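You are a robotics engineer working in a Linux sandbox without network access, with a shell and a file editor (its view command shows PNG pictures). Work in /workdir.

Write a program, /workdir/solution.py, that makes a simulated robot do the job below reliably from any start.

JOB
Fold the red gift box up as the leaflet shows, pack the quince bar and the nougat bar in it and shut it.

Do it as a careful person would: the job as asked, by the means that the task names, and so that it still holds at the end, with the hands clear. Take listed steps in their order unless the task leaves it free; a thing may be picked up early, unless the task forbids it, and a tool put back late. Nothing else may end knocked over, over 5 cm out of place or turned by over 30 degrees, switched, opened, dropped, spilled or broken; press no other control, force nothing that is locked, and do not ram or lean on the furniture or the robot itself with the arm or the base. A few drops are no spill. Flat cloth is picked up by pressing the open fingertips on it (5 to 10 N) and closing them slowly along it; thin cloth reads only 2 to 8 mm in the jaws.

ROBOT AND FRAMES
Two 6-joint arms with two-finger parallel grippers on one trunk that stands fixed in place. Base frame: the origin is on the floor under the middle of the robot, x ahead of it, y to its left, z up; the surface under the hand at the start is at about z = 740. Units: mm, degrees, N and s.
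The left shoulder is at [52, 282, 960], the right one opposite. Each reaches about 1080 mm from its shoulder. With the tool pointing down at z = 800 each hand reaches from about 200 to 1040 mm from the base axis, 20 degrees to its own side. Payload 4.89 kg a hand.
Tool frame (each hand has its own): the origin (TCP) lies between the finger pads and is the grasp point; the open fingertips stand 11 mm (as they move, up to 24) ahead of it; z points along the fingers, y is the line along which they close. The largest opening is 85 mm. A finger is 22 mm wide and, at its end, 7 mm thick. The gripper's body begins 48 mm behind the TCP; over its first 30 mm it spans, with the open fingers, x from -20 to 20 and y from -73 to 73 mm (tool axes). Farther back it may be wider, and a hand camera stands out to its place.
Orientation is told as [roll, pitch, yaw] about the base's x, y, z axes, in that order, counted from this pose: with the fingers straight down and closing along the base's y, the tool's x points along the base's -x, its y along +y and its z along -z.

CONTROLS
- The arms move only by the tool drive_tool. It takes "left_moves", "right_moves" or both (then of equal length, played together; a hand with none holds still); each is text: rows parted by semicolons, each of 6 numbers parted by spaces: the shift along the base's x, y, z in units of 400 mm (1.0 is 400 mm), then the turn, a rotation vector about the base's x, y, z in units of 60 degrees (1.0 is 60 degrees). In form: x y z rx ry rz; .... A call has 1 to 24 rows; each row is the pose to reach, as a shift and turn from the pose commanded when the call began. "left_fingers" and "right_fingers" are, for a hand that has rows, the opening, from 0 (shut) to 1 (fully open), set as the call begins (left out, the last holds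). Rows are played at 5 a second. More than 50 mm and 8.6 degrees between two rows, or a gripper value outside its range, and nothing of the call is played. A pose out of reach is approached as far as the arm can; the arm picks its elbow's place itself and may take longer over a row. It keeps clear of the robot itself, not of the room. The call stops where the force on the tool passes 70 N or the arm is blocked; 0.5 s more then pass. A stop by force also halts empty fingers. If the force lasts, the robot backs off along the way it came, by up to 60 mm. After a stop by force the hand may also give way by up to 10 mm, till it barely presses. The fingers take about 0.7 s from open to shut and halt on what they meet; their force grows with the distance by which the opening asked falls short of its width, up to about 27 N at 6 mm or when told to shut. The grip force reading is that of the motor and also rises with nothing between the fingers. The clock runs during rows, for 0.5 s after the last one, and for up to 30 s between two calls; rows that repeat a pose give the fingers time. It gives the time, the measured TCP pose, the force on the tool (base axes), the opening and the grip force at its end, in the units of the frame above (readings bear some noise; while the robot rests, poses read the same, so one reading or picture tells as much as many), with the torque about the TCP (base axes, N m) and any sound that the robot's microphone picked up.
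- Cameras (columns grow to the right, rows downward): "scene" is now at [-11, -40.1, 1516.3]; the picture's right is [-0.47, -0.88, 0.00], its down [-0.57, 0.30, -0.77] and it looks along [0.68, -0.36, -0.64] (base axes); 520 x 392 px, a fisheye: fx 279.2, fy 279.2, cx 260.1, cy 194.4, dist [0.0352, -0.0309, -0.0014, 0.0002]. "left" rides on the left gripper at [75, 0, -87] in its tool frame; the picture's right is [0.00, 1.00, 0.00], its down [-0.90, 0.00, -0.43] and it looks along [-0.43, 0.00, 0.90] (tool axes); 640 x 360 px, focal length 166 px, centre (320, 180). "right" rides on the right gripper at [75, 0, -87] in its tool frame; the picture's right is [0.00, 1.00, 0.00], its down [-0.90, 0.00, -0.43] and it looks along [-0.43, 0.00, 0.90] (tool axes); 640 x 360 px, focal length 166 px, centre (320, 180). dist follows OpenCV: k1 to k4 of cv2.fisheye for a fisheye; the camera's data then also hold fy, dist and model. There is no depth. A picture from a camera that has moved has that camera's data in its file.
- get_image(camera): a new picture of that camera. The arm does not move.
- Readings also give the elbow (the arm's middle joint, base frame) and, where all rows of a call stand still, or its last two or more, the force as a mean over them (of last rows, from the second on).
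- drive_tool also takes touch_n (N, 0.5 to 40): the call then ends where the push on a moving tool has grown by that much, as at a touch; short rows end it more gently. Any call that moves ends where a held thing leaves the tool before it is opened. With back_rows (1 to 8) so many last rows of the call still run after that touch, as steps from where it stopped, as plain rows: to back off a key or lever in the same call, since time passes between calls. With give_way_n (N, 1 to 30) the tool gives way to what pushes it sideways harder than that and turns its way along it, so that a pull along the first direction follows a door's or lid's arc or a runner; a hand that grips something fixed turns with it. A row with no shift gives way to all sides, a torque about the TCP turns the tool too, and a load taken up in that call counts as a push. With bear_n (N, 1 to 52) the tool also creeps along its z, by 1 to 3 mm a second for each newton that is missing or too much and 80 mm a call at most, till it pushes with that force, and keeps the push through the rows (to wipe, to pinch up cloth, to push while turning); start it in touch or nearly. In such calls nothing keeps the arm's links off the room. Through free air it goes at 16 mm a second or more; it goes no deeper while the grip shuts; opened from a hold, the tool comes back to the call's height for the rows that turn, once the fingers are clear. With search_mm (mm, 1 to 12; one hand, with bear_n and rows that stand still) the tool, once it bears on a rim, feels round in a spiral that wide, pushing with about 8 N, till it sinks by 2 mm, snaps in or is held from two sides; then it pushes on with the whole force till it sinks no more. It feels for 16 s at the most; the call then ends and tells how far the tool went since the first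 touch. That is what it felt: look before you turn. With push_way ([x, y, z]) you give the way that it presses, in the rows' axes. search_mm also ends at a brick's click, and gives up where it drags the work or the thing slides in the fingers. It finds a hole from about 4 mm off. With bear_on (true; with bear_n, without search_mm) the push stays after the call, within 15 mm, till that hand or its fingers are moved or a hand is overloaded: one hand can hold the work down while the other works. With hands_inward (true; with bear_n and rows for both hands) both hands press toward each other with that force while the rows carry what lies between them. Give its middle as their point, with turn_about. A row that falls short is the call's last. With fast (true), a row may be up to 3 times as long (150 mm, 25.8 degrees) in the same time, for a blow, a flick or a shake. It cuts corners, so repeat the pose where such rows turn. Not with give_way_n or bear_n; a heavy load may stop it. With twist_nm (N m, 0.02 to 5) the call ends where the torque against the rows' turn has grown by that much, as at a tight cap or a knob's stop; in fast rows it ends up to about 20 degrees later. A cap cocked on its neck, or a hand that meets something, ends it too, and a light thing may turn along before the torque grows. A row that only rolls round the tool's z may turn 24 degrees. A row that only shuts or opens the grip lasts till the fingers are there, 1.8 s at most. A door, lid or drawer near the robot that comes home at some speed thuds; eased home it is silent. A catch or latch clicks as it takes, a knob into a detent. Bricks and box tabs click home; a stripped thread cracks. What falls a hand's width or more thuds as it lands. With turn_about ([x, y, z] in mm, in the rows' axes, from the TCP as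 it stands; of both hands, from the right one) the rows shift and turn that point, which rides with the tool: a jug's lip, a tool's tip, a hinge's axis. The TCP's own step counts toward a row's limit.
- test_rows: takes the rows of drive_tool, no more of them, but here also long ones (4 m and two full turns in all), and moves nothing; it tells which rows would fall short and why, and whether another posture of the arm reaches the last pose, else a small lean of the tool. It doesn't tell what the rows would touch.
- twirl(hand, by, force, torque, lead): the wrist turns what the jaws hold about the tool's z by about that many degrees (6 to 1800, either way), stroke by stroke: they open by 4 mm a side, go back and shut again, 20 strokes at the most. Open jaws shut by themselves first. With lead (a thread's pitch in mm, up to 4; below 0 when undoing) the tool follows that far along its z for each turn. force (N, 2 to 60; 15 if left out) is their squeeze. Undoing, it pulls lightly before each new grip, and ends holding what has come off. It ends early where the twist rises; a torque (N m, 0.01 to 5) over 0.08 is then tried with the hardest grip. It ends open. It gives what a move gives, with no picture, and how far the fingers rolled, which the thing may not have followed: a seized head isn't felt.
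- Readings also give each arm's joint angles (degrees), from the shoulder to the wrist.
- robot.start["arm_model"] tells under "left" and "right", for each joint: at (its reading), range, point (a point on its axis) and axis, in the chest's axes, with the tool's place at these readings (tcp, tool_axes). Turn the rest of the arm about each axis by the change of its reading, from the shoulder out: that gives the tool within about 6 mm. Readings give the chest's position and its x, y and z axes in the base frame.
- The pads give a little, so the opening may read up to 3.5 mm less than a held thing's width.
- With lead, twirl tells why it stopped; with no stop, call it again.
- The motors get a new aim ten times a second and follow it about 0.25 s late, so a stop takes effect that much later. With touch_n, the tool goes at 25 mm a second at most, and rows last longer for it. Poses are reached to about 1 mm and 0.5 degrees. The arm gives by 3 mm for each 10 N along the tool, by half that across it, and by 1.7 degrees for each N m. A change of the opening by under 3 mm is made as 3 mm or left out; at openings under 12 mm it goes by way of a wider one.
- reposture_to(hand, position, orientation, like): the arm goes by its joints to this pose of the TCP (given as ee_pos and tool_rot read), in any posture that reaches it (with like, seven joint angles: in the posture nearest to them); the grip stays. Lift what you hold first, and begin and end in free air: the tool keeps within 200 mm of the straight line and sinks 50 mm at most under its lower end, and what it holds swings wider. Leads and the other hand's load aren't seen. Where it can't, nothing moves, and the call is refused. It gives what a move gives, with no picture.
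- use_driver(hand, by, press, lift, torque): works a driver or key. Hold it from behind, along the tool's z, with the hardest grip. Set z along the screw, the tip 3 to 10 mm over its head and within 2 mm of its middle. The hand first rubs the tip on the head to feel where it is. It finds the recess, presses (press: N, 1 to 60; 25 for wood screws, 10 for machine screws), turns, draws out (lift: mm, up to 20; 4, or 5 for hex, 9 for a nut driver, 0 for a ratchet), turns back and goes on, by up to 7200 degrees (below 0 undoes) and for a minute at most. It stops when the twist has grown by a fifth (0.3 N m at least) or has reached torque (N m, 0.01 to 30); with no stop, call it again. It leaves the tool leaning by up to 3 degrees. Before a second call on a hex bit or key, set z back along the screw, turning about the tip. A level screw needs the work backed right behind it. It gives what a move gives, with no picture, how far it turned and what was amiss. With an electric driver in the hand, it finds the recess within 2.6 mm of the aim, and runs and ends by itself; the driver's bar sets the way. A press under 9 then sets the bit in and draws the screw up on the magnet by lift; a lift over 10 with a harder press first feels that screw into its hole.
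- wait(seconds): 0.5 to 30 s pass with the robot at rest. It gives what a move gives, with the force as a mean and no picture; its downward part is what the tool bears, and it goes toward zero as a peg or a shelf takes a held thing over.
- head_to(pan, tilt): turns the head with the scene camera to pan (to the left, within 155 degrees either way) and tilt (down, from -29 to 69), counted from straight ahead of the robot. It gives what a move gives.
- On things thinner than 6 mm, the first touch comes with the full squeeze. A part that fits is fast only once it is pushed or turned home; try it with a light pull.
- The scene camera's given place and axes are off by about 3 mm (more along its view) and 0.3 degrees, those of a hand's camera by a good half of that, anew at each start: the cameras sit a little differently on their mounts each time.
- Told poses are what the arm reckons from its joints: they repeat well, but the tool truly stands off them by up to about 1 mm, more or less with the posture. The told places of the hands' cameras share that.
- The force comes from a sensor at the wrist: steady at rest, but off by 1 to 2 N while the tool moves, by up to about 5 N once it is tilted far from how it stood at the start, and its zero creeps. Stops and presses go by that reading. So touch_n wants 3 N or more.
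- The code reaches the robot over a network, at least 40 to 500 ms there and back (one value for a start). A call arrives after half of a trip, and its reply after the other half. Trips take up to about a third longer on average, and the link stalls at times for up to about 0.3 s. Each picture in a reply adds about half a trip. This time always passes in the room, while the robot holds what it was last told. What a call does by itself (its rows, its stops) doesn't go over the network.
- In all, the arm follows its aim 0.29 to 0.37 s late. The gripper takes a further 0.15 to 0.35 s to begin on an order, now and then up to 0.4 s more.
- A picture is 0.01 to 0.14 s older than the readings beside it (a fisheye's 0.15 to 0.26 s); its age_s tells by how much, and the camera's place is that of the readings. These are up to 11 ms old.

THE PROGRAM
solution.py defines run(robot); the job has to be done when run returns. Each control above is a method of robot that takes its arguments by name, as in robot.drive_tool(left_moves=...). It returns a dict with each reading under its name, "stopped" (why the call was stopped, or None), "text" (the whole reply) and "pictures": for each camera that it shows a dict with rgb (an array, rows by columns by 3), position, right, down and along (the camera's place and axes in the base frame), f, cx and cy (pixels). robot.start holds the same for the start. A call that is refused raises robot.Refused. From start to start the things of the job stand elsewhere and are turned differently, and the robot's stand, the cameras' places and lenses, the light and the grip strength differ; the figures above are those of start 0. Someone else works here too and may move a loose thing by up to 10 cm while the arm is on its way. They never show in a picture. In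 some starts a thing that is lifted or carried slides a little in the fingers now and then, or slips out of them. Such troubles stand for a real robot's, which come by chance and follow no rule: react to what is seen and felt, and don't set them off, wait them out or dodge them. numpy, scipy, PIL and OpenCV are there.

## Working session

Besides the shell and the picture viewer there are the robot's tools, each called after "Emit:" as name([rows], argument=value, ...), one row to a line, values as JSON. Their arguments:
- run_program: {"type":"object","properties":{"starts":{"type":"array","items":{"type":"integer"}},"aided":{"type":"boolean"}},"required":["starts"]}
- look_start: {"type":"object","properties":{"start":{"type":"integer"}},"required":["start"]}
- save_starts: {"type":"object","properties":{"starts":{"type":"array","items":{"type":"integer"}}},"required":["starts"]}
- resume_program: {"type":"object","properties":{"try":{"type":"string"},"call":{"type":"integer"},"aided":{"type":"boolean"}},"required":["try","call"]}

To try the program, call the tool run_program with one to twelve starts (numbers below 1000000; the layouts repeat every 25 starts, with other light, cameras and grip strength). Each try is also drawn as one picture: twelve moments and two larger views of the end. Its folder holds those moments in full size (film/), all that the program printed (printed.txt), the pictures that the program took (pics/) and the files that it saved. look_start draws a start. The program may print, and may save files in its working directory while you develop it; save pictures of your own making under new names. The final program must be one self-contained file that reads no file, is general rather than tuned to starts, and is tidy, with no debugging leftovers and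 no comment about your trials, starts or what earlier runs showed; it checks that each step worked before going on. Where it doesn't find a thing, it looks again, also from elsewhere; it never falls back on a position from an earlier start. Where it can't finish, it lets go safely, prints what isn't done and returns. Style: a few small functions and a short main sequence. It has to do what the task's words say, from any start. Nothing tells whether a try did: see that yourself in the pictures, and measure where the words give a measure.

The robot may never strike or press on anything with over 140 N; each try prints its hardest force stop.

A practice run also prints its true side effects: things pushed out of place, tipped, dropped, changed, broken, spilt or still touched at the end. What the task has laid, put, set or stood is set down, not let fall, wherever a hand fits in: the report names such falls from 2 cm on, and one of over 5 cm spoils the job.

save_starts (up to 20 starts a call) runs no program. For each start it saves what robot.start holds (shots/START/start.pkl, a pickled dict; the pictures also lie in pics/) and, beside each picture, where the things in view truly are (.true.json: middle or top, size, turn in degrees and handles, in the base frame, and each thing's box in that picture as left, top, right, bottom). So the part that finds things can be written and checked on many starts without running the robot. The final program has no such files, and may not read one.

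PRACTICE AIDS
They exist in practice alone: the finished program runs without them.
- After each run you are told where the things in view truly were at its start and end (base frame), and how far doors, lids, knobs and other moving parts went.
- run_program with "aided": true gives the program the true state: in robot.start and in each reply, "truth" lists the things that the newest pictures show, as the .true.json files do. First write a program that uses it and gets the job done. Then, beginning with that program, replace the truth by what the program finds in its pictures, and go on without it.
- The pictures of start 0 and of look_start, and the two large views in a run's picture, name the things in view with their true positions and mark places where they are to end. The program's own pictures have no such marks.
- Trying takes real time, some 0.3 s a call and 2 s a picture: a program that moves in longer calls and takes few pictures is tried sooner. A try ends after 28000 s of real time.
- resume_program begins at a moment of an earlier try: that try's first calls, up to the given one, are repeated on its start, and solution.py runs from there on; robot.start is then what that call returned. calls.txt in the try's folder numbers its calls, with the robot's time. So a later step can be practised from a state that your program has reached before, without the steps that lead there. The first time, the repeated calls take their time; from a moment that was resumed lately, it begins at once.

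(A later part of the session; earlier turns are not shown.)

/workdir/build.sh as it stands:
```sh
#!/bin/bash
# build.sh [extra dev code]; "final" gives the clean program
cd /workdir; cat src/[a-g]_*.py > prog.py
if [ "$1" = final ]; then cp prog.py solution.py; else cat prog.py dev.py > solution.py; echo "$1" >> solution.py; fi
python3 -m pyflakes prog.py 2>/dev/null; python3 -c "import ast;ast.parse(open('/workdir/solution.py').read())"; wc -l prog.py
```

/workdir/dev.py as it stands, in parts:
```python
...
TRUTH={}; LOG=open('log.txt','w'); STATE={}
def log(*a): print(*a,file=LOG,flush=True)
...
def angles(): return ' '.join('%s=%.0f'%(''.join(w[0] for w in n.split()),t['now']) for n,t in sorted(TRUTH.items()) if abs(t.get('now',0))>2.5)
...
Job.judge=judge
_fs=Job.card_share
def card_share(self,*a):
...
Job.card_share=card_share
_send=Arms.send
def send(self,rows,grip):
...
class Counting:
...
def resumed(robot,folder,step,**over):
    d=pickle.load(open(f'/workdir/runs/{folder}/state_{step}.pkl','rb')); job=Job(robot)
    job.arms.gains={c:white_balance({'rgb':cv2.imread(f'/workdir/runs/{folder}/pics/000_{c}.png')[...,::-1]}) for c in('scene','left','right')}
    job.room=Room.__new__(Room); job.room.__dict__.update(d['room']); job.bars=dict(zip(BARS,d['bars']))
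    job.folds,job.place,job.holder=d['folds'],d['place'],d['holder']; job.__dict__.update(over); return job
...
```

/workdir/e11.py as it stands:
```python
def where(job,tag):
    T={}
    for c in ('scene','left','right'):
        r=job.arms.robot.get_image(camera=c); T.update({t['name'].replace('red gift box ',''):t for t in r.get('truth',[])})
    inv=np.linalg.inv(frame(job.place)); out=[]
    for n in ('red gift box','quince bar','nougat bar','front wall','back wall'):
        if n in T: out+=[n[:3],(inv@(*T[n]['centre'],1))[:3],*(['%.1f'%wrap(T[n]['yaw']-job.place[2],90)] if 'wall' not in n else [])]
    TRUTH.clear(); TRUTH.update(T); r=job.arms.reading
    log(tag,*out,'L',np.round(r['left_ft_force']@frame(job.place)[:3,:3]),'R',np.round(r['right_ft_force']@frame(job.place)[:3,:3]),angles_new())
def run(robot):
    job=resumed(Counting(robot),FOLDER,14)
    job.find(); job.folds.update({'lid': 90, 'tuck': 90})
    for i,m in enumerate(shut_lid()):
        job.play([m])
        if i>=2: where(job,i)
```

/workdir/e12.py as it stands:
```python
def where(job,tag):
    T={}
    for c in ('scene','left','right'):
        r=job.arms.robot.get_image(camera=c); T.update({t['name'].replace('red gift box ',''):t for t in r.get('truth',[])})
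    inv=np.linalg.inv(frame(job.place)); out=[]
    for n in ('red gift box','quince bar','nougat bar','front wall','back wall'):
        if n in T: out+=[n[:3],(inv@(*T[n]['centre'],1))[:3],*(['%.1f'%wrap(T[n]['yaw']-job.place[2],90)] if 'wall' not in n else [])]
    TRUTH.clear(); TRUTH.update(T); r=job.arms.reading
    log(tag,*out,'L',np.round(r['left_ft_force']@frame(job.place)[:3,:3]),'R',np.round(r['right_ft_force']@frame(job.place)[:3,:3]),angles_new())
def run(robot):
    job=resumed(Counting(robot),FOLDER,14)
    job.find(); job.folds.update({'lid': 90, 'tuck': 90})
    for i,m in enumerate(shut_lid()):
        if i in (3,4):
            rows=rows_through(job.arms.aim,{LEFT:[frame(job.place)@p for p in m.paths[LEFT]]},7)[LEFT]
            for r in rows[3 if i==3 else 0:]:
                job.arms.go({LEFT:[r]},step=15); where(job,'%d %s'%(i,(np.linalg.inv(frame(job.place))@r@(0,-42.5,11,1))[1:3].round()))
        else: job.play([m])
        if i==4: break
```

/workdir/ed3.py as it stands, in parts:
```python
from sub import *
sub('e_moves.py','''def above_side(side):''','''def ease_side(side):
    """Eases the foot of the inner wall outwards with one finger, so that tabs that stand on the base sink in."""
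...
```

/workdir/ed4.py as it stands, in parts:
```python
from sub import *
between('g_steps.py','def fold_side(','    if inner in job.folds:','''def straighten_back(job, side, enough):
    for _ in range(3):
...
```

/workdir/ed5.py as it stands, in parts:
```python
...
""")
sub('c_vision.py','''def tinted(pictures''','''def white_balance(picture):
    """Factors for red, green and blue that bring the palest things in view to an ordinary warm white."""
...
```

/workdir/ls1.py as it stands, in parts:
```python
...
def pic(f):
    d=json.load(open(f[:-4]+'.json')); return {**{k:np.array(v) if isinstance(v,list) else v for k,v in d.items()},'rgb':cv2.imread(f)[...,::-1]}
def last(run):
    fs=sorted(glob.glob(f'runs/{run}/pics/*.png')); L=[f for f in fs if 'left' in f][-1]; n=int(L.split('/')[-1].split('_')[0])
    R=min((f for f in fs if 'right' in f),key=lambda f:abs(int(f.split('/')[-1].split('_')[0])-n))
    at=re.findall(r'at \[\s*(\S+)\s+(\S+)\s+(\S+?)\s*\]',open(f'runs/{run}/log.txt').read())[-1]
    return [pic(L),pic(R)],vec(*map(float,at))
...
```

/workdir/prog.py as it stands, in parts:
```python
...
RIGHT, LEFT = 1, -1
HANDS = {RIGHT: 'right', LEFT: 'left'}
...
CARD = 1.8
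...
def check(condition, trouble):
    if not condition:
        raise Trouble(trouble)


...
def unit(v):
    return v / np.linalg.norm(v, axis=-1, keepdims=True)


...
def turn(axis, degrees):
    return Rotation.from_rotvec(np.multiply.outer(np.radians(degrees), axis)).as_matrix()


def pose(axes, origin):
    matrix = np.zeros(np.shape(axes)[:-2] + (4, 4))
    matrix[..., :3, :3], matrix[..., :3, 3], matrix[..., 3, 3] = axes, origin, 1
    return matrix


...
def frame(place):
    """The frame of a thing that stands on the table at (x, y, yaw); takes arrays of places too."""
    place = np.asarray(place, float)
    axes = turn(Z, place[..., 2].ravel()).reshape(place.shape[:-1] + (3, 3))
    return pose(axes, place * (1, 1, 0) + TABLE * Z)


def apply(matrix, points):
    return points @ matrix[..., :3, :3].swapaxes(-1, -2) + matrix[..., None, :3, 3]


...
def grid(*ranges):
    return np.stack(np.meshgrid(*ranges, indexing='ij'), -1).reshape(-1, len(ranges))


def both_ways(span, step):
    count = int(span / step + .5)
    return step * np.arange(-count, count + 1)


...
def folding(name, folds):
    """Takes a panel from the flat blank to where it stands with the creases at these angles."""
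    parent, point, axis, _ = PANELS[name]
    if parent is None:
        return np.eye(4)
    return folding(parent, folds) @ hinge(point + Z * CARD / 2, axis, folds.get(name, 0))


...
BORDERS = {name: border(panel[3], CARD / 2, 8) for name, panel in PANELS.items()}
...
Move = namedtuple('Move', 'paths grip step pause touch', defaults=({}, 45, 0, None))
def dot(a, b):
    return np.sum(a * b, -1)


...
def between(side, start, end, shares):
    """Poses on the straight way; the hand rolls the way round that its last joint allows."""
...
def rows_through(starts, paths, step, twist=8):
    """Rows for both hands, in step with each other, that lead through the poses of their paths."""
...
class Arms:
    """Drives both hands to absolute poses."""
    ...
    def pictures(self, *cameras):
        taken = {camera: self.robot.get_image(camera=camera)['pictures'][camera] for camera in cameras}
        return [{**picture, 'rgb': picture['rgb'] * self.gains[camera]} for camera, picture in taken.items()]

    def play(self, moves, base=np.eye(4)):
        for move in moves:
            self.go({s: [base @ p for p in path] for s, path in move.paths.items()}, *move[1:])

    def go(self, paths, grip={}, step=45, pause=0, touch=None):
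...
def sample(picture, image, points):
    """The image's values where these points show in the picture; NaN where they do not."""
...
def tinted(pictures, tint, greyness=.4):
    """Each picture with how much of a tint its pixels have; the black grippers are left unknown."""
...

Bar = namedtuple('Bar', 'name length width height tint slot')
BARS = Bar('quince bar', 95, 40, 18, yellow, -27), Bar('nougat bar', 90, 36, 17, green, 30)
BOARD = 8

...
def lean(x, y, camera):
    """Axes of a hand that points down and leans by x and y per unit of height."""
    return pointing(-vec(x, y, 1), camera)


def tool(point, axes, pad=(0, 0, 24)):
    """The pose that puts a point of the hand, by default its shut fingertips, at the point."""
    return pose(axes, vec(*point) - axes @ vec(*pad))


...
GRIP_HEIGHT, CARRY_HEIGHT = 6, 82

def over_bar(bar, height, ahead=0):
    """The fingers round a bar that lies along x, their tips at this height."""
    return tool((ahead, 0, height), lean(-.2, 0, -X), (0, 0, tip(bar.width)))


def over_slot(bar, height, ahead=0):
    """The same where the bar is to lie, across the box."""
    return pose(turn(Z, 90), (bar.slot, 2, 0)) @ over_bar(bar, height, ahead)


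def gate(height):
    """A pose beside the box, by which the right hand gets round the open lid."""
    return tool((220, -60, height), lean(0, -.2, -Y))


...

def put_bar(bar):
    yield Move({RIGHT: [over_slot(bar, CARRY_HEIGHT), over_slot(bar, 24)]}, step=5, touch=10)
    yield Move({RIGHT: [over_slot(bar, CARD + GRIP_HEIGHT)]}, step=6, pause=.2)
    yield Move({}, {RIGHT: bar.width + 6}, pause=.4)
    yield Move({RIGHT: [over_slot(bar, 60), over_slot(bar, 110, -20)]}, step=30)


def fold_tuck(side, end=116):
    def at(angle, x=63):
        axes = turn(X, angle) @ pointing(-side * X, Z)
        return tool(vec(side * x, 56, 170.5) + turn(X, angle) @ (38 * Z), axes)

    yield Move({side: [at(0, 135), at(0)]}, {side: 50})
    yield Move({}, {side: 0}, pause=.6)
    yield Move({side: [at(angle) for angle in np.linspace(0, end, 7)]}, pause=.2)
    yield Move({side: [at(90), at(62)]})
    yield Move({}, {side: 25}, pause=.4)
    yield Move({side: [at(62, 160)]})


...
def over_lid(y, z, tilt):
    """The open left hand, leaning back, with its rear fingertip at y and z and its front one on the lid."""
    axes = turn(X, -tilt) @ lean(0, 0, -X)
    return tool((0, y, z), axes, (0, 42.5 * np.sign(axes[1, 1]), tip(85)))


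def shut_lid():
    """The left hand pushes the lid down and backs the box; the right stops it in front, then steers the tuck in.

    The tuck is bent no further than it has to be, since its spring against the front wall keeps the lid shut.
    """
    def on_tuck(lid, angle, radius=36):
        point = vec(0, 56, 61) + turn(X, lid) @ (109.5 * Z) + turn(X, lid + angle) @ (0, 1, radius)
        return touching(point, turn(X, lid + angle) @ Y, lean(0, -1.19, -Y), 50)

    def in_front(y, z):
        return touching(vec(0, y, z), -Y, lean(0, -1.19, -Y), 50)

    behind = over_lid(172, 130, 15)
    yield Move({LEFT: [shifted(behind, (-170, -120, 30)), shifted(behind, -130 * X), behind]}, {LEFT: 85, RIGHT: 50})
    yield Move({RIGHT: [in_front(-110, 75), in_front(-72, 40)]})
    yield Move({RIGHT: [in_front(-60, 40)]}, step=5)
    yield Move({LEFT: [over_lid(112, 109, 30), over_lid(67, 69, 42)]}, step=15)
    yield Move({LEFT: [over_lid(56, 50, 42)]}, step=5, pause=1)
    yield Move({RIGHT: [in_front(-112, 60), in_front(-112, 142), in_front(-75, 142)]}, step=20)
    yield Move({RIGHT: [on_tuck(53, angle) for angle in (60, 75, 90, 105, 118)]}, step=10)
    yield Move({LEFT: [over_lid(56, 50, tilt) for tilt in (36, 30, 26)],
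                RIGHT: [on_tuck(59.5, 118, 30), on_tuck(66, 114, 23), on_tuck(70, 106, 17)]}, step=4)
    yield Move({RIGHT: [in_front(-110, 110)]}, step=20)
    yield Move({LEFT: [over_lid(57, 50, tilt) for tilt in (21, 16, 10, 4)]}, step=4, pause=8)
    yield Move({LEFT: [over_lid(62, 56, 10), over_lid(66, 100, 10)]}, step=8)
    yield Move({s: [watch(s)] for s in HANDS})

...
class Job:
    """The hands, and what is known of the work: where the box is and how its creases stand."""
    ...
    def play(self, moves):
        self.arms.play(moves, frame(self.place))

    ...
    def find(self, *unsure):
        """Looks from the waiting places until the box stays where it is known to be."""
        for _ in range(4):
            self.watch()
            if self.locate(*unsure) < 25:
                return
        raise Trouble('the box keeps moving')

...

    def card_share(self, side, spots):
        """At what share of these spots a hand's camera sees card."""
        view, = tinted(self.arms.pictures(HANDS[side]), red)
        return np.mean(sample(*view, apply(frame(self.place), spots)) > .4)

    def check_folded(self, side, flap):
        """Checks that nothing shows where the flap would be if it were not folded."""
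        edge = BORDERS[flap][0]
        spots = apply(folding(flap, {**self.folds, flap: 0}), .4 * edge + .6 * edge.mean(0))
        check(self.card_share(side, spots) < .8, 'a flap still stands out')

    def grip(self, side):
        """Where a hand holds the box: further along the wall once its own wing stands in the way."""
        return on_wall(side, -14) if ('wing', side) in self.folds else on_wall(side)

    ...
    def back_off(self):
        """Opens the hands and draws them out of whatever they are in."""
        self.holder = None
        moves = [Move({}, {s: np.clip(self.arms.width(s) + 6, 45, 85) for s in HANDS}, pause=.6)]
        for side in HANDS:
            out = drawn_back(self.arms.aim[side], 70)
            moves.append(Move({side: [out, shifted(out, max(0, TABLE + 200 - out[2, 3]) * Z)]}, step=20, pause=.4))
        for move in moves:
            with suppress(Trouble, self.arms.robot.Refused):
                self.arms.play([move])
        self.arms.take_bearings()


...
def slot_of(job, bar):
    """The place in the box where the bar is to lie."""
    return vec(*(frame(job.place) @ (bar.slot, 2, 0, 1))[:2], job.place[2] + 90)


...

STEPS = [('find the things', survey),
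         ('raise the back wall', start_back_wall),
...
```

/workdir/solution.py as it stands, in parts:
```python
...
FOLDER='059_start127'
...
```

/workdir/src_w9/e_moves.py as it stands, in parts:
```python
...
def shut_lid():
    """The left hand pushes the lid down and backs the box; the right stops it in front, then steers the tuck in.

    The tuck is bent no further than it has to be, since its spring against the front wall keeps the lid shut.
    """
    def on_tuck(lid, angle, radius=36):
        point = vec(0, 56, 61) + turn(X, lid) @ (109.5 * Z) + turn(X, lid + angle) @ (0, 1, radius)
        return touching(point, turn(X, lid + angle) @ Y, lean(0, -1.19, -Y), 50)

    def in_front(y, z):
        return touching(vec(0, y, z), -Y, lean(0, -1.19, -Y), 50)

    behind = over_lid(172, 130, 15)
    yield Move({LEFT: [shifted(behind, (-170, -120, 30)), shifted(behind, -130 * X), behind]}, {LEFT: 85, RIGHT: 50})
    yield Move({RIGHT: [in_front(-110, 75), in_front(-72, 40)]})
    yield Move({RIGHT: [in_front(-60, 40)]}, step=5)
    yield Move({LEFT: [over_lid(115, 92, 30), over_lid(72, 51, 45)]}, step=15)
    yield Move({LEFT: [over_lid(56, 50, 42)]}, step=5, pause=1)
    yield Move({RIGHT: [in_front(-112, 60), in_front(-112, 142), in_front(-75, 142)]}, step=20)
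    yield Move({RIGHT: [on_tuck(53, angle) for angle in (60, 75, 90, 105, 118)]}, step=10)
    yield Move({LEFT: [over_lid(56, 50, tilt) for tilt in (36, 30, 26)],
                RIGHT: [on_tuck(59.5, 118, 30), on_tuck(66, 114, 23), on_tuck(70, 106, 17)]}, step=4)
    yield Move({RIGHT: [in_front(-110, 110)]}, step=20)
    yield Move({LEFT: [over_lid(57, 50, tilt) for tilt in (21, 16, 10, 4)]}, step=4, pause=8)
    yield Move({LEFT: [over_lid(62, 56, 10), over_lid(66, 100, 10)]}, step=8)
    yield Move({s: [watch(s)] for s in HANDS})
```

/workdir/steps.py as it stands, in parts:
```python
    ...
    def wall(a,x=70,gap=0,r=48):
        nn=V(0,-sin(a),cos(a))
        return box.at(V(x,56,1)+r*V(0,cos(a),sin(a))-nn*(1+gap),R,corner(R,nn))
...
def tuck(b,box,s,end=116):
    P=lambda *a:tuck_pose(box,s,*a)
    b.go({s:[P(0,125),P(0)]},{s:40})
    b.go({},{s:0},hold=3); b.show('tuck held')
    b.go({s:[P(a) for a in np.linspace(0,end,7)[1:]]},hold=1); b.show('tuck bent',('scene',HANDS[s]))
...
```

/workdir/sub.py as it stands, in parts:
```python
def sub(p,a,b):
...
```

Emit:
resume_program(try="runs/059_start127", call=290, aided=true)

```text
start 127: the program ran to its end; ended at 688 s after 75 calls; force stops 0; side effects: gift box front is still touched; gift box lid is still touched; picture: runs/064_start127/film.png
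truly, at the start (base frame, mm): red gift box middle [707.0, 56.0, 741.0], turned -102.0 degrees; quince bar middle [464.0, -151.0, 757.0], turned 179.0 degrees; red gift box inside top [711.0, 55.0, 742.0], turned -102.0 degrees; nougat bar middle [458.0, -235.0, 756.0], turned 172.0 degrees; red gift box left wall top middle [740.0, 206.0, 741.0], turned to 0.0 degrees (shut 90.0, open 0.0); red gift box left inner wall middle [747.0, 237.0, 741.0], turned to 0.0 degrees (shut 90.0, open 0.0); red gift box left outer wall middle [734.0, 174.0, 741.0], turned to -0.0 degrees (shut 90.0, open 0.0); red gift box left front ear middle [649.0, 184.0, 741.0], turned to -0.0 degrees (shut 90.0, open 0.0); red gift box left back ear middle [814.0, 148.0, 741.0], turned to 0.0 degrees (shut 90.0, open 0.0); red gift box front wall middle [624.0, 74.0, 741.0], turned to 0.0 degrees (shut 90.0, open 0.0); red gift box back wall middle [792.0, 37.0, 741.0], turned to -0.0 degrees (shut 90.0, open 0.0); red gift box left lid wing middle [898.0, 121.0, 741.0], turned to 0.0 degrees (shut 90.0, open 0.0); red gift box lid middle [874.0, 19.0, 741.0], turned to -0.0 degrees (shut 90.0, open 0.0); red gift box right front ear middle [601.0, -36.0, 741.0], turned to -0.0 degrees (shut 90.0, open 0.0); red gift box right inner wall middle [668.0, -125.0, 741.0], turned to 0.0 degrees (shut 90.0, open 0.0); sweets board middle [461.0, -193.0, 744.0], turned 176.0 degrees
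truly, at the end (base frame, mm): red gift box middle [644.0, 65.0, 741.0], turned -74.0 degrees; red gift box inside top [648.0, 66.0, 742.0], turned -74.0 degrees; red gift box lid middle [655.0, 68.0, 835.0], turned to 50.8 degrees (shut 90.0, open 0.0); red gift box front wall middle [591.0, 49.0, 771.0], turned to 90.8 degrees (shut 90.0, open 0.0); red gift box back wall middle [697.0, 80.0, 771.0], turned to 91.3 degrees (shut 90.0, open 0.0); red gift box tuck flap middle [589.0, 49.0, 859.0], turned to 58.5 degrees (shut 90.0, open 0.0); red gift box right lid wing middle [664.0, -15.0, 818.0], turned to 91.2 degrees (shut 90.0, open 0.0); red gift box left lid wing middle [618.0, 143.0, 818.0], turned to 91.0 degrees (shut 90.0, open 0.0); red gift box left wall top middle [619.0, 150.0, 801.0], turned to 89.7 degrees (shut 90.0, open 0.0); red gift box right outer wall middle [670.0, -23.0, 771.0], turned to 89.6 degrees (shut 90.0, open 0.0); red gift box left inner wall middle [620.0, 147.0, 772.0], turned to 89.9 degrees (shut 90.0, open 0.0); red gift box left outer wall middle [619.0, 152.0, 771.0], turned to 89.6 degrees (shut 90.0, open 0.0); sweets board middle [461.0, -193.0, 744.0], turned 176.0 degrees
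truly, parts that move: red gift box left wall top turns from 90 (shut) to 0 (open) degrees: 0 at the start, 0 to 90 on the way, 89.7 at the end; red gift box left inner wall turns from 90 (shut) to 0 (open) degrees: 0 at the start, 0 to 89.9 on the way, 89.9 at the end; red gift box left outer wall turns from 90 (shut) to 0 (open) degrees: -0 at the start, -0 to 89.6 on the way, 89.6 at the end; red gift box left front ear turns from 90 (shut) to 0 (open) degrees: -0 at the start, -0 to 89.5 on the way, 89.5 at the end; red gift box left back ear turns from 90 (shut) to 0 (open) degrees: 0 at the start, 0 to 0 on the way, 0 at the end; red gift box front wall turns from 90 (shut) to 0 (open) degrees: 0 at the start, 0 to 90.8 on the way, 90.8 at the end; red gift box back wall turns from 90 (shut) to 0 (open) degrees: -0 at the start, -0 to 91.3 on the way, 91.3 at the end; red gift box left lid wing turns from 90 (shut) to 0 (open) degrees: 0 at the start, 0 to 91.1 on the way, 91 at the end
```

```bash
cd /workdir; sed -E 's/ +/ /g; s/\[ /[/g; s/\. / /g' runs/064_start127/log.txt | cut -c1-200
```

```text
 t653 at [649 60 -75.] moved 4 q0.33 err [0.9 3.2 -0.2] bw=90 fw=90 liw=90 llw=91 low=90 lwt=90 riw=92 rlw=91 row=90 rwt=88 tf=59
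3 [64 152.] red [-0.9 -3.2 1 ] 0.2 qui [-27.3 -1.3 11 ] 1.2 nou [29 0.3 10 ] 1.2 fro [-1.2 -58.9 31 ] bac [-0.4 53.6 31 ] L [-0 0 -0.] R [0 -0 -2.] bw=90 fw=90 liw=90 llw=91 low=90 lwt=90 riw=92 rlw=9
3 [57 152.] red [-0.9 -3.2 1 ] 0.2 qui [-27.3 -1.3 11 ] 1.2 nou [29 0.3 10 ] 1.2 fro [-1.2 -58.9 31 ] bac [-0.6 52.6 31 ] L [0 1 -0.] R [0 -0 -2.] 
3 [51 152.] red [-0.9 -3.2 1 ] 0.2 qui [-27.3 -1.3 11 ] 1.2 nou [29 0.3 10 ] 1.2 fro [-1.2 -58.9 31 ] bac [-0.6 52.6 31 ] L [0 1 0.] R [0 -0 -2.] bw=91 l=5
3 [45 152.] red [-6.2 -3.8 1 ] 2.2 qui [-29.9 -11 11 ] -0.8 nou [15.7 -10.7 10 ] 8.2 fro [-5.3 -58.9 31 ] bac [-8.2 51.5 31 ] L [-0 1 -1.] R [0 -1 -1.] fw=91 l=7 tf=58
3 [38 152.] red [-6.2 -3.8 1 ] 2.2 qui [-29.9 -11 11 ] -0.8 nou [15.7 -10.7 11 ] 8.2 fro [-5.3 -58.9 31 ] bac [-8.2 51.5 31 ] L [-0 2 -0.] R [-0 -1 -1.] l=10
3 [34 148.] red [-6.2 -3.8 1 ] 2.2 qui [-29.9 -11 11 ] -0.8 nou [15.7 -10.7 11 ] 8.2 fro [-4.3 -59.1 31 ] bac [-8.2 51.5 31 ] L [-1 2 0.] R [0 -1 -1.] l=13
3 [30 145.] red [-6.2 -3.8 1 ] 2.2 qui [-29.9 -11 11 ] -0.8 nou [15.7 -10.7 10 ] 8.2 fro [-4.3 -59.1 31 ] bac [-8.2 51.5 31 ] L [0 2 1.] R [0 -1 -1.] liw=90 l=16
3 [25 142.] red [-6.2 -3.8 1 ] 1.2 qui [-29.9 -11 11 ] -0.8 nou [15.7 -10.7 10 ] 8.2 fro [-4.3 -59.1 31 ] bac [-8.2 51.5 31 ] L [-0 2 0.] R [-0 -1 -2.] l=19
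3 [21 139.] red [-6.2 -3.8 1 ] 1.2 qui [-29.9 -11 11 ] -0.8 nou [15.7 -10.7 10 ] 7.2 fro [-4.3 -59.1 31 ] bac [-8.2 51.5 31 ] L [-0 2 1.] R [-0 -1 -1.] l=22
3 [17 136.] red [-6.2 -3.8 1 ] 1.2 qui [-29.9 -11 11 ] -0.8 nou [15.7 -10.7 10 ] 7.2 fro [-4.3 -59.1 31 ] bac [-8.2 51.5 31 ] L [-0 2 0.] R [0 -1 -1.] l=25
3 [12 132.] red [-6.2 -3.8 1 ] 1.2 qui [-29.9 -11 11 ] -0.8 nou [16.7 -10.9 10 ] 7.2 fro [-4.3 -59.1 31 ] bac [-7.2 51.3 31 ] L [0 2 1.] R [0 -1 -1.] l=29
3 [8 129.] red [-6.2 -3.8 1 ] 1.2 qui [-29.9 -11 11 ] -0.8 nou [16.7 -10.9 10 ] 7.2 fro [-4.3 -59.1 31 ] bac [-7.2 51.3 31 ] L [0 2 1.] R [-0 -1 -1.] l=32
3 [4 126.] red [-6.2 -3.8 1 ] 1.2 qui [-29.9 -11 11 ] -0.8 nou [16.4 -11.9 10 ] 7.2 fro [-4.3 -59.1 31 ] bac [-7.2 51.3 31 ] L [1 2 -0.] R [0 -1 -1.] l=36
4 [1 121.] red [-6.2 -3.8 1 ] 1.2 qui [-29.9 -11 11 ] -0.8 nou [16.4 -11.9 10 ] 7.2 fro [-4.3 -59.1 31 ] bac [-7.2 51.3 31 ] L [-1 2 1.] R [-0 -1 -1.] l=39
4 [-2 116.] red [-6.2 -3.8 1 ] 1.2 qui [-29.9 -11 11 ] -0.8 nou [16.4 -11.9 10 ] 7.2 fro [-4.3 -59.1 31 ] bac [-7.2 51.3 31 ] L [0 2 0.] R [-0 -1 -1.] l=43
4 [-4 112.] red [-6.2 -3.8 1 ] 1.2 qui [-29.9 -11 11 ] -0.8 fro [-4.3 -59.1 31 ] bac [-7.2 51.3 31 ] L [-0 1 1.] R [-0 -1 -1.] l=47
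4 [-7 107.] red [-6.2 -3.8 1 ] 1.2 fro [-4.3 -59.1 31 ] bac [-7.2 51.3 31 ] L [-0 1 1.] R [-0 -1 -1.] l=51
```

```bash
cd /workdir; python3 - <<'EOF'
s=open('/workdir/e11.py').read()
s=s[:s.index('def run')]+'''def run(robot):
    job=resumed(Counting(robot),FOLDER,14)
    job.find(); job.folds.update({'lid': 90, 'tuck': 90})
    for i,m in enumerate(shut_lid()):
        if i in (3,4):
            rows=rows_through(job.arms.aim,{LEFT:[frame(job.place)@p for p in m.paths[LEFT]]},14)[LEFT]
            for r in rows[2 if i==3 else 0:]:
                job.arms.go({LEFT:[r]},step=15); where(job,'%d %s'%(i,(np.linalg.inv(frame(job.place))@r@(0,-42.5,11,1))[1:3].round()))
        elif i!=2: job.play([m])
        if i==4: break
'''
open('/workdir/e12.py','w').write(s)
EOF
./build.sh "FOLDER='059_start127'
$(cat e12.py)"
```

```text
1339 prog.py
```

Emit:
resume_program(try="runs/059_start127", call=290, aided=true)

```text
start 127: the program ran to its end; ended at 674 s after 38 calls; force stops 0; side effects: gift box front is still touched; gift box lid is still touched; picture: runs/065_start127/film.png
truly, at the start (base frame, mm): red gift box middle [707.0, 56.0, 741.0], turned -102.0 degrees; quince bar middle [464.0, -151.0, 757.0], turned 179.0 degrees; red gift box inside top [711.0, 55.0, 742.0], turned -102.0 degrees; nougat bar middle [458.0, -235.0, 756.0], turned 172.0 degrees; red gift box left wall top middle [740.0, 206.0, 741.0], turned to 0.0 degrees (shut 90.0, open 0.0); red gift box left inner wall middle [747.0, 237.0, 741.0], turned to 0.0 degrees (shut 90.0, open 0.0); red gift box left outer wall middle [734.0, 174.0, 741.0], turned to -0.0 degrees (shut 90.0, open 0.0); red gift box left front ear middle [649.0, 184.0, 741.0],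 turned to -0.0 degrees (shut 90.0, open 0.0); red gift box left back ear middle [814.0, 148.0, 741.0], turned to 0.0 degrees (shut 90.0, open 0.0); red gift box front wall middle [624.0, 74.0, 741.0], turned to 0.0 degrees (shut 90.0, open 0.0); red gift box back wall middle [792.0, 37.0, 741.0], turned to -0.0 degrees (shut 90.0, open 0.0); red gift box left lid wing middle [898.0, 121.0, 741.0], turned to 0.0 degrees (shut 90.0, open 0.0); red gift box lid middle [874.0, 19.0, 741.0], turned to -0.0 degrees (shut 90.0, open 0.0); red gift box right front ear middle [601.0, -36.0, 741.0], turned to -0.0 degrees (shut 90.0, open 0.0); red gift box right inner wall middle [668.0, -125.0, 741.0], turned to 0.0 degrees (shut 90.0, open 0.0); sweets board middle [461.0, -193.0, 744.0], turned 176.0 degrees
truly, at the end (base frame, mm): red gift box middle [633.0, 61.0, 741.0], turned -75.0 degrees; quince bar middle [619.0, 84.0, 751.0], turned -165.0 degrees; red gift box inside top [637.0, 62.0, 742.0], turned -75.0 degrees; nougat bar middle [629.0, 41.0, 750.0], turned -161.0 degrees; red gift box front wall middle [579.0, 47.0, 771.0], turned to 90.1 degrees (shut 90.0, open 0.0); red gift box lid middle [648.0, 65.0, 839.0], turned to 44.2 degrees (shut 90.0, open 0.0); red gift box back wall middle [686.0, 76.0, 771.0], turned to 91.3 degrees (shut 90.0, open 0.0); red gift box tuck flap middle [585.0, 48.0, 871.0], turned to 58.3 degrees (shut 90.0, open 0.0); red gift box right lid wing middle [653.0, -18.0, 824.0], turned to 91.1 degrees (shut 90.0, open 0.0); red gift box left lid wing middle [610.0, 140.0, 824.0], turned to 90.8 degrees (shut 90.0, open 0.0); red gift box left wall top middle [610.0, 147.0, 801.0], turned to 89.8 degrees (shut 90.0, open 0.0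); red gift box right outer wall middle [656.0, -27.0, 771.0], turned to 89.6 degrees (shut 90.0, open 0.0); red gift box left inner wall middle [611.0, 144.0, 772.0], turned to 89.9 degrees (shut 90.0, open 0.0); red gift box left outer wall middle [609.0, 149.0, 771.0], turned to 89.6 degrees (shut 90.0, open 0.0); sweets board middle [461.0, -193.0, 744.0], turned 176.0 degrees
truly, parts that move: red gift box left wall top turns from 90 (shut) to 0 (open) degrees: 0 at the start, 0 to 90 on the way, 89.8 at the end; red gift box left inner wall turns from 90 (shut) to 0 (open) degrees: 0 at the start, 0 to 89.9 on the way, 89.9 at the end; red gift box left outer wall turns from 90 (shut) to 0 (open) degrees: -0 at the start, -0 to 89.6 on the way, 89.6 at the end; red gift box left front ear turns from 90 (shut) to 0 (open) degrees: -0 at the start, -0 to 89.5 on the way, 89.5 at the end; red gift box left back ear turns from 90 (shut) to 0 (open) degrees: 0 at the start, 0 to 0 on the way, 0 at the end; red gift box front wall turns from 90 (shut) to 0 (open) degrees: 0 at the start, 0 to 90.1 on the way, 90.1 at the end; red gift box back wall turns from 90 (shut) to 0 (open) degrees: -0 at the start, -0 to 91.3 on the way, 91.3 at the end; red gift box left lid wing turns from 90 (shut) to 0 (open) degrees: 0 at the start, 0 to 91.1 on the way, 90.8 at the end
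```

```bash
cd /workdir; sed -E 's/ +/ /g; s/\[ /[/g; s/\. / /g' $(ls -d runs/06*_start127 | tail -1)/log.txt | cut -c1-200
```

```text
 t653 at [649 60 -75.] moved 4 q0.33 err [1.3 3.2 -0.1] bw=90 fw=90 liw=90 llw=91 low=90 lwt=90 riw=92 rlw=91 row=90 rwt=88 tf=59
3 [51 152.] red [-1.3 -3.2 1 ] 0.1 qui [-27.7 -1.4 11 ] 1.1 nou [28.6 0.2 10 ] 1.1 fro [-1.6 -59 31 ] bac [-1 52.6 31 ] L [0 1 -0.] R [0 -0 -2.] bw=91 fw=90 liw=90 llw=91 low=90 lwt=90 l=4 riw=92 rlw=
3 [38 152.] red [-3.1 -10 1 ] -1.9 qui [-30.6 -16.1 11 ] -0.9 nou [15.7 -17 10 ] 4.1 fro [-5.6 -66.2 31 ] bac [-0.8 45.3 31 ] L [-1 1 0.] R [0 -1 -2.] l=7 tf=58
3 [30 145.] red [-3.4 -10.9 1 ] -1.9 qui [-30.9 -17.1 11 ] 0.1 nou [15.5 -18 11 ] 4.1 fro [-4.9 -67.4 31 ] bac [-1.1 44.3 32 ] L [0 2 0.] R [0 -0 -1.] l=11
3 [21 139.] red [-5.8 -12.4 5 ] 0.1 qui [-31.9 -21 14 ] 0.1 nou [12.2 -22.3 14 ] 4.1 fro [-5.7 -70.3 31 ] bac [-5.3 40.3 38 ] L [0 2 0.] R [0 -1 -1.] rwt=88
3 [12 132.] red [-5.4 -14.6 3 ] 0.1 qui [-32.1 -21.9 13 ] 0.1 nou [13 -23.6 12 ] 4.1 fro [-5.9 -71.3 31 ] bac [-5.3 40.3 35 ] L [1 2 -0.] R [0 -1 -1.] l=20
3 [4 126.] red [-5.6 -15.5 2 ] 0.1 qui [-31.4 -23.1 12 ] 0.1 nou [12.7 -24.5 11 ] 4.1 fro [-5.9 -71.3 31 ] bac [-5.3 40.3 33 ] L [1 2 0.] R [-0 -1 -1.] l=28
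4 [-2 116.] red [-5.6 -15.5 1 ] 0.1 qui [-31.4 -23.1 11 ] 0.1 nou [12.7 -24.5 10 ] 4.1 fro [-5.9 -71.3 31 ] bac [-6.5 39.6 31 ] L [0 2 1.] R [0 -1 -1.] l=36
4 [-7 107.] red [-5.6 -15.5 1 ] 0.1 qui [-31.4 -23.1 11 ] 0.1 fro [-5.9 -71.3 31 ] bac [-6.5 39.6 31 ] L [0 1 1.] R [0 -1 -1.] l=44
```

```bash
cd /workdir; python3 - <<'EOF'
s=open('/workdir/e11.py').read()
s=s[:s.index('def run')]+'''def angles(): return ' '.join('%s=%.1f'%(''.join(w[0] for w in n.split()),t['now']) for n,t in sorted(TRUTH.items()) if 'now' in t)
def run(robot):
    job=resumed(Counting(robot),FOLDER,14)
    job.find(); job.folds.update({'lid': 90, 'tuck': 90})
    M=list(shut_lid()); job.play(M[:2])
    rows=rows_through(job.arms.aim,{LEFT:[frame(job.place)@M[3].paths[LEFT][0]]},1.5,.5)[LEFT]
    for r in rows:
        y=(np.linalg.inv(frame(job.place))@r@(0,-42.5,11,1))[1]
        if y>55: continue
        job.arms.go({LEFT:[r]},step=15); where(job,'%.1f %s'%(y,np.array(job.arms.reading['left_ft_force'])@frame(job.place)[:3,:3]))
'''
open('/workdir/e12.py','w').write(s)
EOF
./build.sh "FOLDER='059_start127'
$(cat e12.py)"
```

```text
1339 prog.py
```

Emit:
resume_program(try="runs/059_start127", call=290, aided=true)

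```text
start 127: the program ran to its end; ended at 681 s after 58 calls; force stops 0; side effects: gift box lid is still touched; picture: runs/066_start127/film.png
truly, at the start (base frame, mm): red gift box middle [707.0, 56.0, 741.0], turned -102.0 degrees; quince bar middle [464.0, -151.0, 757.0], turned 179.0 degrees; red gift box inside top [711.0, 55.0, 742.0], turned -102.0 degrees; nougat bar middle [458.0, -235.0, 756.0], turned 172.0 degrees; red gift box left wall top middle [740.0, 206.0, 741.0], turned to 0.0 degrees (shut 90.0, open 0.0); red gift box left inner wall middle [747.0, 237.0, 741.0], turned to 0.0 degrees (shut 90.0, open 0.0); red gift box left outer wall middle [734.0, 174.0, 741.0], turned to -0.0 degrees (shut 90.0, open 0.0); red gift box left front ear middle [649.0, 184.0, 741.0], turned to -0.0 degrees (shut 90.0, open 0.0); red gift box left back ear middle [814.0, 148.0, 741.0], turned to 0.0 degrees (shut 90.0, open 0.0); red gift box front wall middle [624.0, 74.0, 741.0], turned to 0.0 degrees (shut 90.0, open 0.0); red gift box back wall middle [792.0, 37.0, 741.0], turned to -0.0 degrees (shut 90.0, open 0.0); red gift box left lid wing middle [898.0, 121.0, 741.0], turned to 0.0 degrees (shut 90.0, open 0.0); red gift box lid middle [874.0, 19.0, 741.0], turned to -0.0 degrees (shut 90.0, open 0.0); red gift box right front ear middle [601.0, -36.0, 741.0], turned to -0.0 degrees (shut 90.0, open 0.0); red gift box right inner wall middle [668.0, -125.0, 741.0], turned to 0.0 degrees (shut 90.0, open 0.0); sweets board middle [461.0, -193.0, 744.0], turned 176.0 degrees
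truly, at the end (base frame, mm): red gift box middle [638.0, 59.0, 741.0], turned -79.0 degrees; quince bar middle [627.0, 84.0, 751.0], turned -167.0 degrees; red gift box inside top [642.0, 59.0, 742.0], turned -79.0 degrees; nougat bar middle [633.0, 41.0, 750.0], turned -159.0 degrees; red gift box front wall middle [583.0, 47.0, 771.0], turned to 89.9 degrees (shut 90.0, open 0.0); red gift box lid middle [685.0, 68.0, 855.0], turned to 6.1 degrees (shut 90.0, open 0.0); red gift box tuck flap middle [654.0, 62.0, 921.0], turned to 58.6 degrees (shut 90.0, open 0.0); red gift box left lid wing middle [646.0, 144.0, 854.0], turned to 90.9 degrees (shut 90.0, open 0.0); red gift box right lid wing middle [679.0, -17.0, 854.0], turned to 91.2 degrees (shut 90.0, open 0.0); red gift box back wall middle [692.0, 70.0, 771.0], turned to 91.1 degrees (shut 90.0, open 0.0); red gift box right inner wall middle [655.0, -26.0, 772.0], turned to 92.1 degrees (shut 90.0, open 0.0); red gift box right outer wall middle [656.0, -31.0, 771.0], turned to 89.6 degrees (shut 90.0, open 0.0); red gift box left inner wall middle [621.0, 143.0, 772.0], turned to 89.9 degrees (shut 90.0, open 0.0); red gift box left wall top middle [620.0, 146.0, 801.0], turned to 89.8 degrees (shut 90.0, open 0.0); red gift box left outer wall middle [620.0, 148.0, 771.0], turned to 89.6 degrees (shut 90.0, open 0.0); sweets board middle [461.0, -193.0, 744.0], turned 176.0 degrees
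truly, parts that move: red gift box left wall top turns from 90 (shut) to 0 (open) degrees: 0 at the start, 0 to 90 on the way, 89.8 at the end; red gift box left inner wall turns from 90 (shut) to 0 (open) degrees: 0 at the start, 0 to 89.9 on the way, 89.9 at the end; red gift box left outer wall turns from 90 (shut) to 0 (open) degrees: -0 at the start, -0 to 89.6 on the way, 89.6 at the end; red gift box left front ear turns from 90 (shut) to 0 (open) degrees: -0 at the start, -0 to 89.5 on the way, 89.5 at the end; red gift box left back ear turns from 90 (shut) to 0 (open) degrees: 0 at the start, 0 to 0 on the way, 0 at the end; red gift box front wall turns from 90 (shut) to 0 (open) degrees: 0 at the start, 0 to 89.9 on the way, 89.9 at the end; red gift box back wall turns from 90 (shut) to 0 (open) degrees: -0 at the start, -0 to 91.1 on the way, 91.1 at the end; red gift box left lid wing turns from 90 (shut) to 0 (open) degrees: 0 at the start, 0 to 91.1 on the way, 90.9 at the end
```

```bash
cd /workdir; sed -E 's/ +/ /g; s/\[ /[/g; s/\. / /g; s/ L \[.*R \[[^]]*\]//' $(ls -d runs/06*_start127 | tail -1)/log.txt | cut -c1-290
```

```text
 t653 at [649 59 -75.] moved 4 q0.33 err [1.5 3.2 -0 ] bw=89.6 fw=89.8 liw=89.9 llw=91.1 low=89.6 lwt=90.0 l=-0.9 riw=92.3 rlw=91.3 row=89.6 rwt=87.9 tf=58.7
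54.8 [-0.2 1 -0.1] red [-1.5 -3.2 1 ] 0.0 qui [-27.9 -1.3 11 ] 1.0 nou [28.4 0.2 10 ] 1.0 fro [-2 -58.9 31 ] bac [-1.1 52.6 31 ] bw=90.2 fw=89.8 liw=89.9 llw=91.1 low=89.6 lwt=90.0 l=3.2 riw=92.3 rlw=91.3 row=89.6 rwt=87.9 tf=58.7
53.4 [-0 0.6 -0.2] red [-1.5 -3.2 1 ] 0.0 qui [-27.9 -1.3 11 ] 1.0 nou [28.4 0.2 10 ] 1.0 fro [-2 -58.9 31 ] bac [-1.1 52.6 31 ] bw=90.4 l=3.6
52.0 [-0.1 0.9 -0.4] red [-1.5 -3.2 1 ] 0.0 qui [-27.9 -1.3 11 ] 1.0 nou [28.4 0.2 10 ] 1.0 fro [-2 -58.9 31 ] bac [-1.1 52.6 31 ] bw=90.6 l=4.3
50.6 [-0.1 0.8 -0.3] red [-1.5 -3.2 1 ] 0.0 qui [-27.9 -1.3 11 ] 1.0 nou [28.4 0.2 10 ] 1.0 fro [-2 -58.9 31 ] bac [-1.1 52.6 31 ] bw=90.7 l=4.5 riw=92.2
49.3 [-0.3 1 0.2] red [-1.5 -3.2 1 ] 0.0 qui [-27.9 -1.3 11 ] 1.0 nou [28.4 0.2 10 ] 1.0 fro [-2 -58.9 31 ] bac [-1.1 52.6 31 ] bw=90.9 l=5.3
47.9 [0.2 0.7 -0.2] red [-2.6 -11.1 1 ] -4.0 qui [-29.6 -15.3 11 ] -2.0 nou [13.7 -19.7 10 ] 6.0 fro [-5.2 -67.4 31 ] bac [0.7 43.9 31 ] bw=90.7 fw=89.9 llw=90.9 lwt=89.8 l=1.5 riw=92.1 rlw=91.2 tf=58.6
46.5 [-0.1 1.2 -0.3] red [-2.6 -11.1 1 ] -4.0 qui [-29.6 -15.3 11 ] -2.0 nou [13.7 -19.7 10 ] 6.0 fro [-5.2 -67.4 31 ] bac [0.7 43.9 31 ] l=2.5
45.2 [-0.1 1.2 -0.1] red [-2.6 -11.1 1 ] -4.0 qui [-29.6 -15.3 11 ] -2.0 nou [13.7 -19.7 10 ] 6.0 fro [-5.2 -67.4 31 ] bac [0.7 43.9 31 ] l=2.9
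43.8 [0.2 1.6 -0.5] red [-2.6 -11.1 1 ] -4.0 qui [-29.6 -15.3 11 ] -2.0 nou [13.7 -19.7 10 ] 6.0 fro [-5.2 -67.4 31 ] bac [0.7 43.9 31 ] bw=90.8 l=3.9
42.5 [-0.1 1.1 -0.2] red [-2.6 -11.1 1 ] -4.0 qui [-29.6 -15.3 11 ] -2.0 nou [13.7 -19.7 10 ] 6.0 fro [-5.2 -67.4 31 ] bac [0.7 43.9 31 ] l=4.4
41.1 [0.1 1.2 -0.3] red [-2.6 -11.1 1 ] -4.0 qui [-29.6 -15.3 11 ] -2.0 nou [13.7 -19.7 10 ] 6.0 fro [-5.2 -67.4 31 ] bac [0.7 43.9 31 ] bw=90.9 l=5.1
39.7 [-0.1 1.4 -0.2] red [-2.6 -11.1 1 ] -4.0 qui [-29.6 -15.3 11 ] -2.0 nou [13.7 -19.7 10 ] 6.0 fro [-5.2 -67.4 31 ] bac [0.7 43.9 31 ] l=5.5
38.4 [0.1 1.5 -0.2] red [-2.6 -11.1 1 ] -4.0 qui [-29.6 -15.3 11 ] -2.0 nou [13.5 -20.6 10 ] 6.0 fro [-5.2 -67.4 31 ] bac [0.7 43.9 31 ] bw=91.1 l=6.1
```

```bash
cd /workdir; cat > ed1.py <<'EOF'
from sub import *
sub('e_moves.py',"[over_lid(112, 109, 30), over_lid(67, 69, 42)]}, step=15)","[over_lid(115, 92, 30), over_lid(72, 51, 45)]}, step=15)")
sub('c_vision.py',"""Bar = namedtuple('Bar', 'name length width height tint slot')
BARS = Bar('quince bar', 95, 40, 18, yellow, -27), Bar('nougat bar', 90, 36, 17, green, 30)
""",'''def lid_likeness(pictures, place, angle):
    """How alike the print on the lid looks in two pictures if the lid stands at this angle, from -1 to 1."""
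    lid = frame(place) @ folding('lid', {'back': 90, 'lid': angle})
    spots = apply(lid, grid(both_ways(70, 2), 170 + both_ways(44, 2), [0])).reshape(71, 45, 3)
    prints = [np.nan_to_num(sample(picture, picture['rgb'][..., 1], spots)) for picture in pictures]
    return dot(*((unit((ndimage.gaussian_filter(p, 1) - ndimage.gaussian_filter(p, 4)).ravel() + 1e-6)) for p in prints))


# A bar's slot is its place in the box: against the back wall, which leaves room in front for the tuck.
Bar = namedtuple('Bar', 'name length width height tint slot')
BARS = Bar('quince bar', 95, 40, 18, yellow, (-27, 7.5)), Bar('nougat bar', 90, 36, 17, green, (30, 10))
''')
sub('c_vision.py',"""    return dot(*((unit((ndimage.gaussian_filter(p, 1) - ndimage.gaussian_filter(p, 4)).ravel() + 1e-6)) for p in prints))
""","""    details = [ndimage.gaussian_filter(image, 1) - ndimage.gaussian_filter(image, 4) + 1e-6 for image in prints]
    return unit(details[0].ravel()) @ unit(details[1].ravel())
""")
between('e_moves.py',"def over_slot(","def gate(",'''def over_slot(bar, height, y=0):
    """The same across the box, in line with the bar's slot."""
    return pose(turn(Z, 90), (bar.slot[0], y, 0)) @ over_bar(bar, height)


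''')
sub('e_moves.py','''def over_bar(bar, height, ahead=0):''','''def over_bar(bar, height):''')
sub('e_moves.py','''tool((ahead, 0, height), lean(-.2''','''tool((0, 0, height), lean(-.2''')
between('e_moves.py',"def put_bar(","def fold_tuck(",'''def put_bar(bar):
    """Lowers the bar into the middle of the box, and sets it down against the back wall."""
    floor, snug = CARD + GRIP_HEIGHT, bar.slot[1] + 1
    yield Move({RIGHT: [over_slot(bar, CARRY_HEIGHT), over_slot(bar, 24)]}, step=5, touch=10)
    yield Move({RIGHT: [over_slot(bar, floor + 4), over_slot(bar, floor + 4, snug), over_slot(bar, floor, snug)]},
               step=5, pause=.2)
    yield Move({}, {RIGHT: bar.width + 6}, pause=.4)
    yield Move({RIGHT: [over_slot(bar, 60), over_slot(bar, 110, -18)]}, step=30)


''')
sub('g_steps.py',"(bar.slot, 2, 0, 1)","(*bar.slot, 0, 1)")
between('g_steps.py',"""    for side in HANDS:
        over_far_rim""","STEPS = [","""    likeness, angle = max((lid_likeness(job.pictures, job.place, angle), angle) for angle in range(70, 98))
    check(likeness > .4 and angle > 87, 'the lid does not stay shut')


""")
between('g_steps.py',"    def card_share(","    def grip(",'''    def check_folded(self, side, flap):
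        """Checks that a hand's camera sees no card where the flap would be if it were not folded."""
        edge = BORDERS[flap][0]
        spots = apply(frame(self.place) @ folding(flap, {**self.folds, flap: 0}), .4 * edge + .6 * edge.mean(0))
        view, = tinted(self.arms.pictures(HANDS[side]), red)
        check(np.mean(sample(*view, spots) > .4) < .8, 'a flap still stands out')

''')
s=open('dev.py').read()
i=s.index('_fs=Job.card_share'); j=s.index('_send=Arms.send')
s=s[:i]+'''_ll=lid_likeness
def lid_likeness(p,pl,a):
    if a==70: log('    lid',max((round(float(_ll(p,pl,b)),2),b) for b in range(70,98)))
    return _ll(p,pl,a)
'''+s[j:]
open('dev.py','w').write(s)
EOF
python3 ed1.py; ./build.sh; grep -n "over_bar(\|\.slot" prog.py | cut -c1-130; cat > ls2.py <<'EOF'
from ls1 import *
for run in sorted(glob.glob('runs/0[3-5]*')):
    run=run[5:]
    try: t=open(f'runs/{run}/log.txt').read()
    except Exception: continue
    if '#15' not in t or t.split('#15')[-1].count(' at [')<2: continue
    P,place=last(run); P=[{**p,'rgb':p['rgb']*1.} for p in P]
    f=lambda P,pl:'%.2f %d'%max((lid_likeness(P,pl,a),a) for a in range(70,98))
    fs=sorted(glob.glob(f'runs/{run}/pics/*_left.png'))[-2]; n=int(fs.split('/')[-1].split('_')[0]); R=glob.glob(f'runs/{run}/pics/{n+1:03d}_right.png')
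    Q=[{**p,'rgb':p['rgb']*1.} for p in (pic(fs),pic(R[0]))] if R else None
    print(run,f(P,place),'true',re.findall(r' l=(\d+)',t)[-1:],'| before shutting',f(Q,place) if Q else '')
EOF
python3 ls2.py
```

```text
1347 prog.py
765:def over_bar(bar, height):
772:    return pose(turn(Z, 90), (bar.slot[0], y, 0)) @ over_bar(bar, height)
781:    yield Move({RIGHT: [over_bar(bar, 40)]}, {RIGHT: bar.width + 18})
782:    yield Move({RIGHT: [over_bar(bar, floor + GRIP_HEIGHT)]}, step=8, pause=.2)
784:    yield Move({RIGHT: [over_bar(bar, CARRY_HEIGHT)]}, step=15)
788:    yield Move({RIGHT: [over_bar(bar, CARRY_HEIGHT), over_bar(bar, 30)]}, step=20)
789:    yield Move({RIGHT: [over_bar(bar, floor + GRIP_HEIGHT)]}, step=6, pause=.2)
798:    floor, snug = CARD + GRIP_HEIGHT, bar.slot[1] + 1
1213:    return vec(*(frame(job.place) @ (*bar.slot, 0, 1))[:2], job.place[2] + 90)
1231:        hovers = frame(options) @ over_bar(bar, 100)
041_start51 0.62 93 true ['91'] | before shutting 0.62 93
041_start53 0.85 92 true ['91'] | before shutting 0.84 92
041_start55 0.46 93 true ['91'] | before shutting 0.44 93
041_start58 0.89 92 true ['91'] | before shutting 0.89 92
041_start64 0.72 82 true ['84'] | before shutting 0.60 82
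041_start68 0.77 91 true ['91'] | before shutting 0.75 91
041_start69 0.81 90 true ['91'] | before shutting 0.81 90
045_start80 0.15 76 true ['63'] | before shutting 0.09 70
045_start89 0.82 92 true ['91'] | before shutting 0.82 92
045_start91 0.88 91 true ['91'] | before shutting 0.88 91
045_start92 0.95 93 true ['91'] | before shutting 0.95 93
045_start93 0.74 91 true ['91'] | before shutting 0.74 91
045_start99 0.83 91 true ['91'] | before shutting 0.83 91
054_start104 0.87 92 true ['91'] | before shutting 0.87 92
054_start111 0.80 93 true ['91'] | before shutting 0.80 93
054_start117 0.64 93 true ['91'] | before shutting 0.64 93
054_start120 0.92 92 true ['91'] | before shutting 0.92 92
054_start122 0.84 91 true ['91'] | before shutting 0.85 91
059_start125 0.90 91 true [] | before shutting 0.90 91
059_start127 0.90 82 true [] | before shutting 0.89 83
059_start128 0.68 89 true [] | before shutting 0.68 89
059_start130 0.86 91 true [] | before shutting 0.86 91
059_start133 0.97 92 true [] | before shutting 0.97 92
059_start134 0.91 91 true [] | before shutting 0.91 91
059_start135 0.38 91 true [] | before shutting 0.42 91
059_start139 0.59 91 true [] | before shutting 0.58 91
059_start143 0.77 90 true [] | before shutting 0.77 90
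059_start149 0.95 93 true [] | before shutting 0.96 93
```

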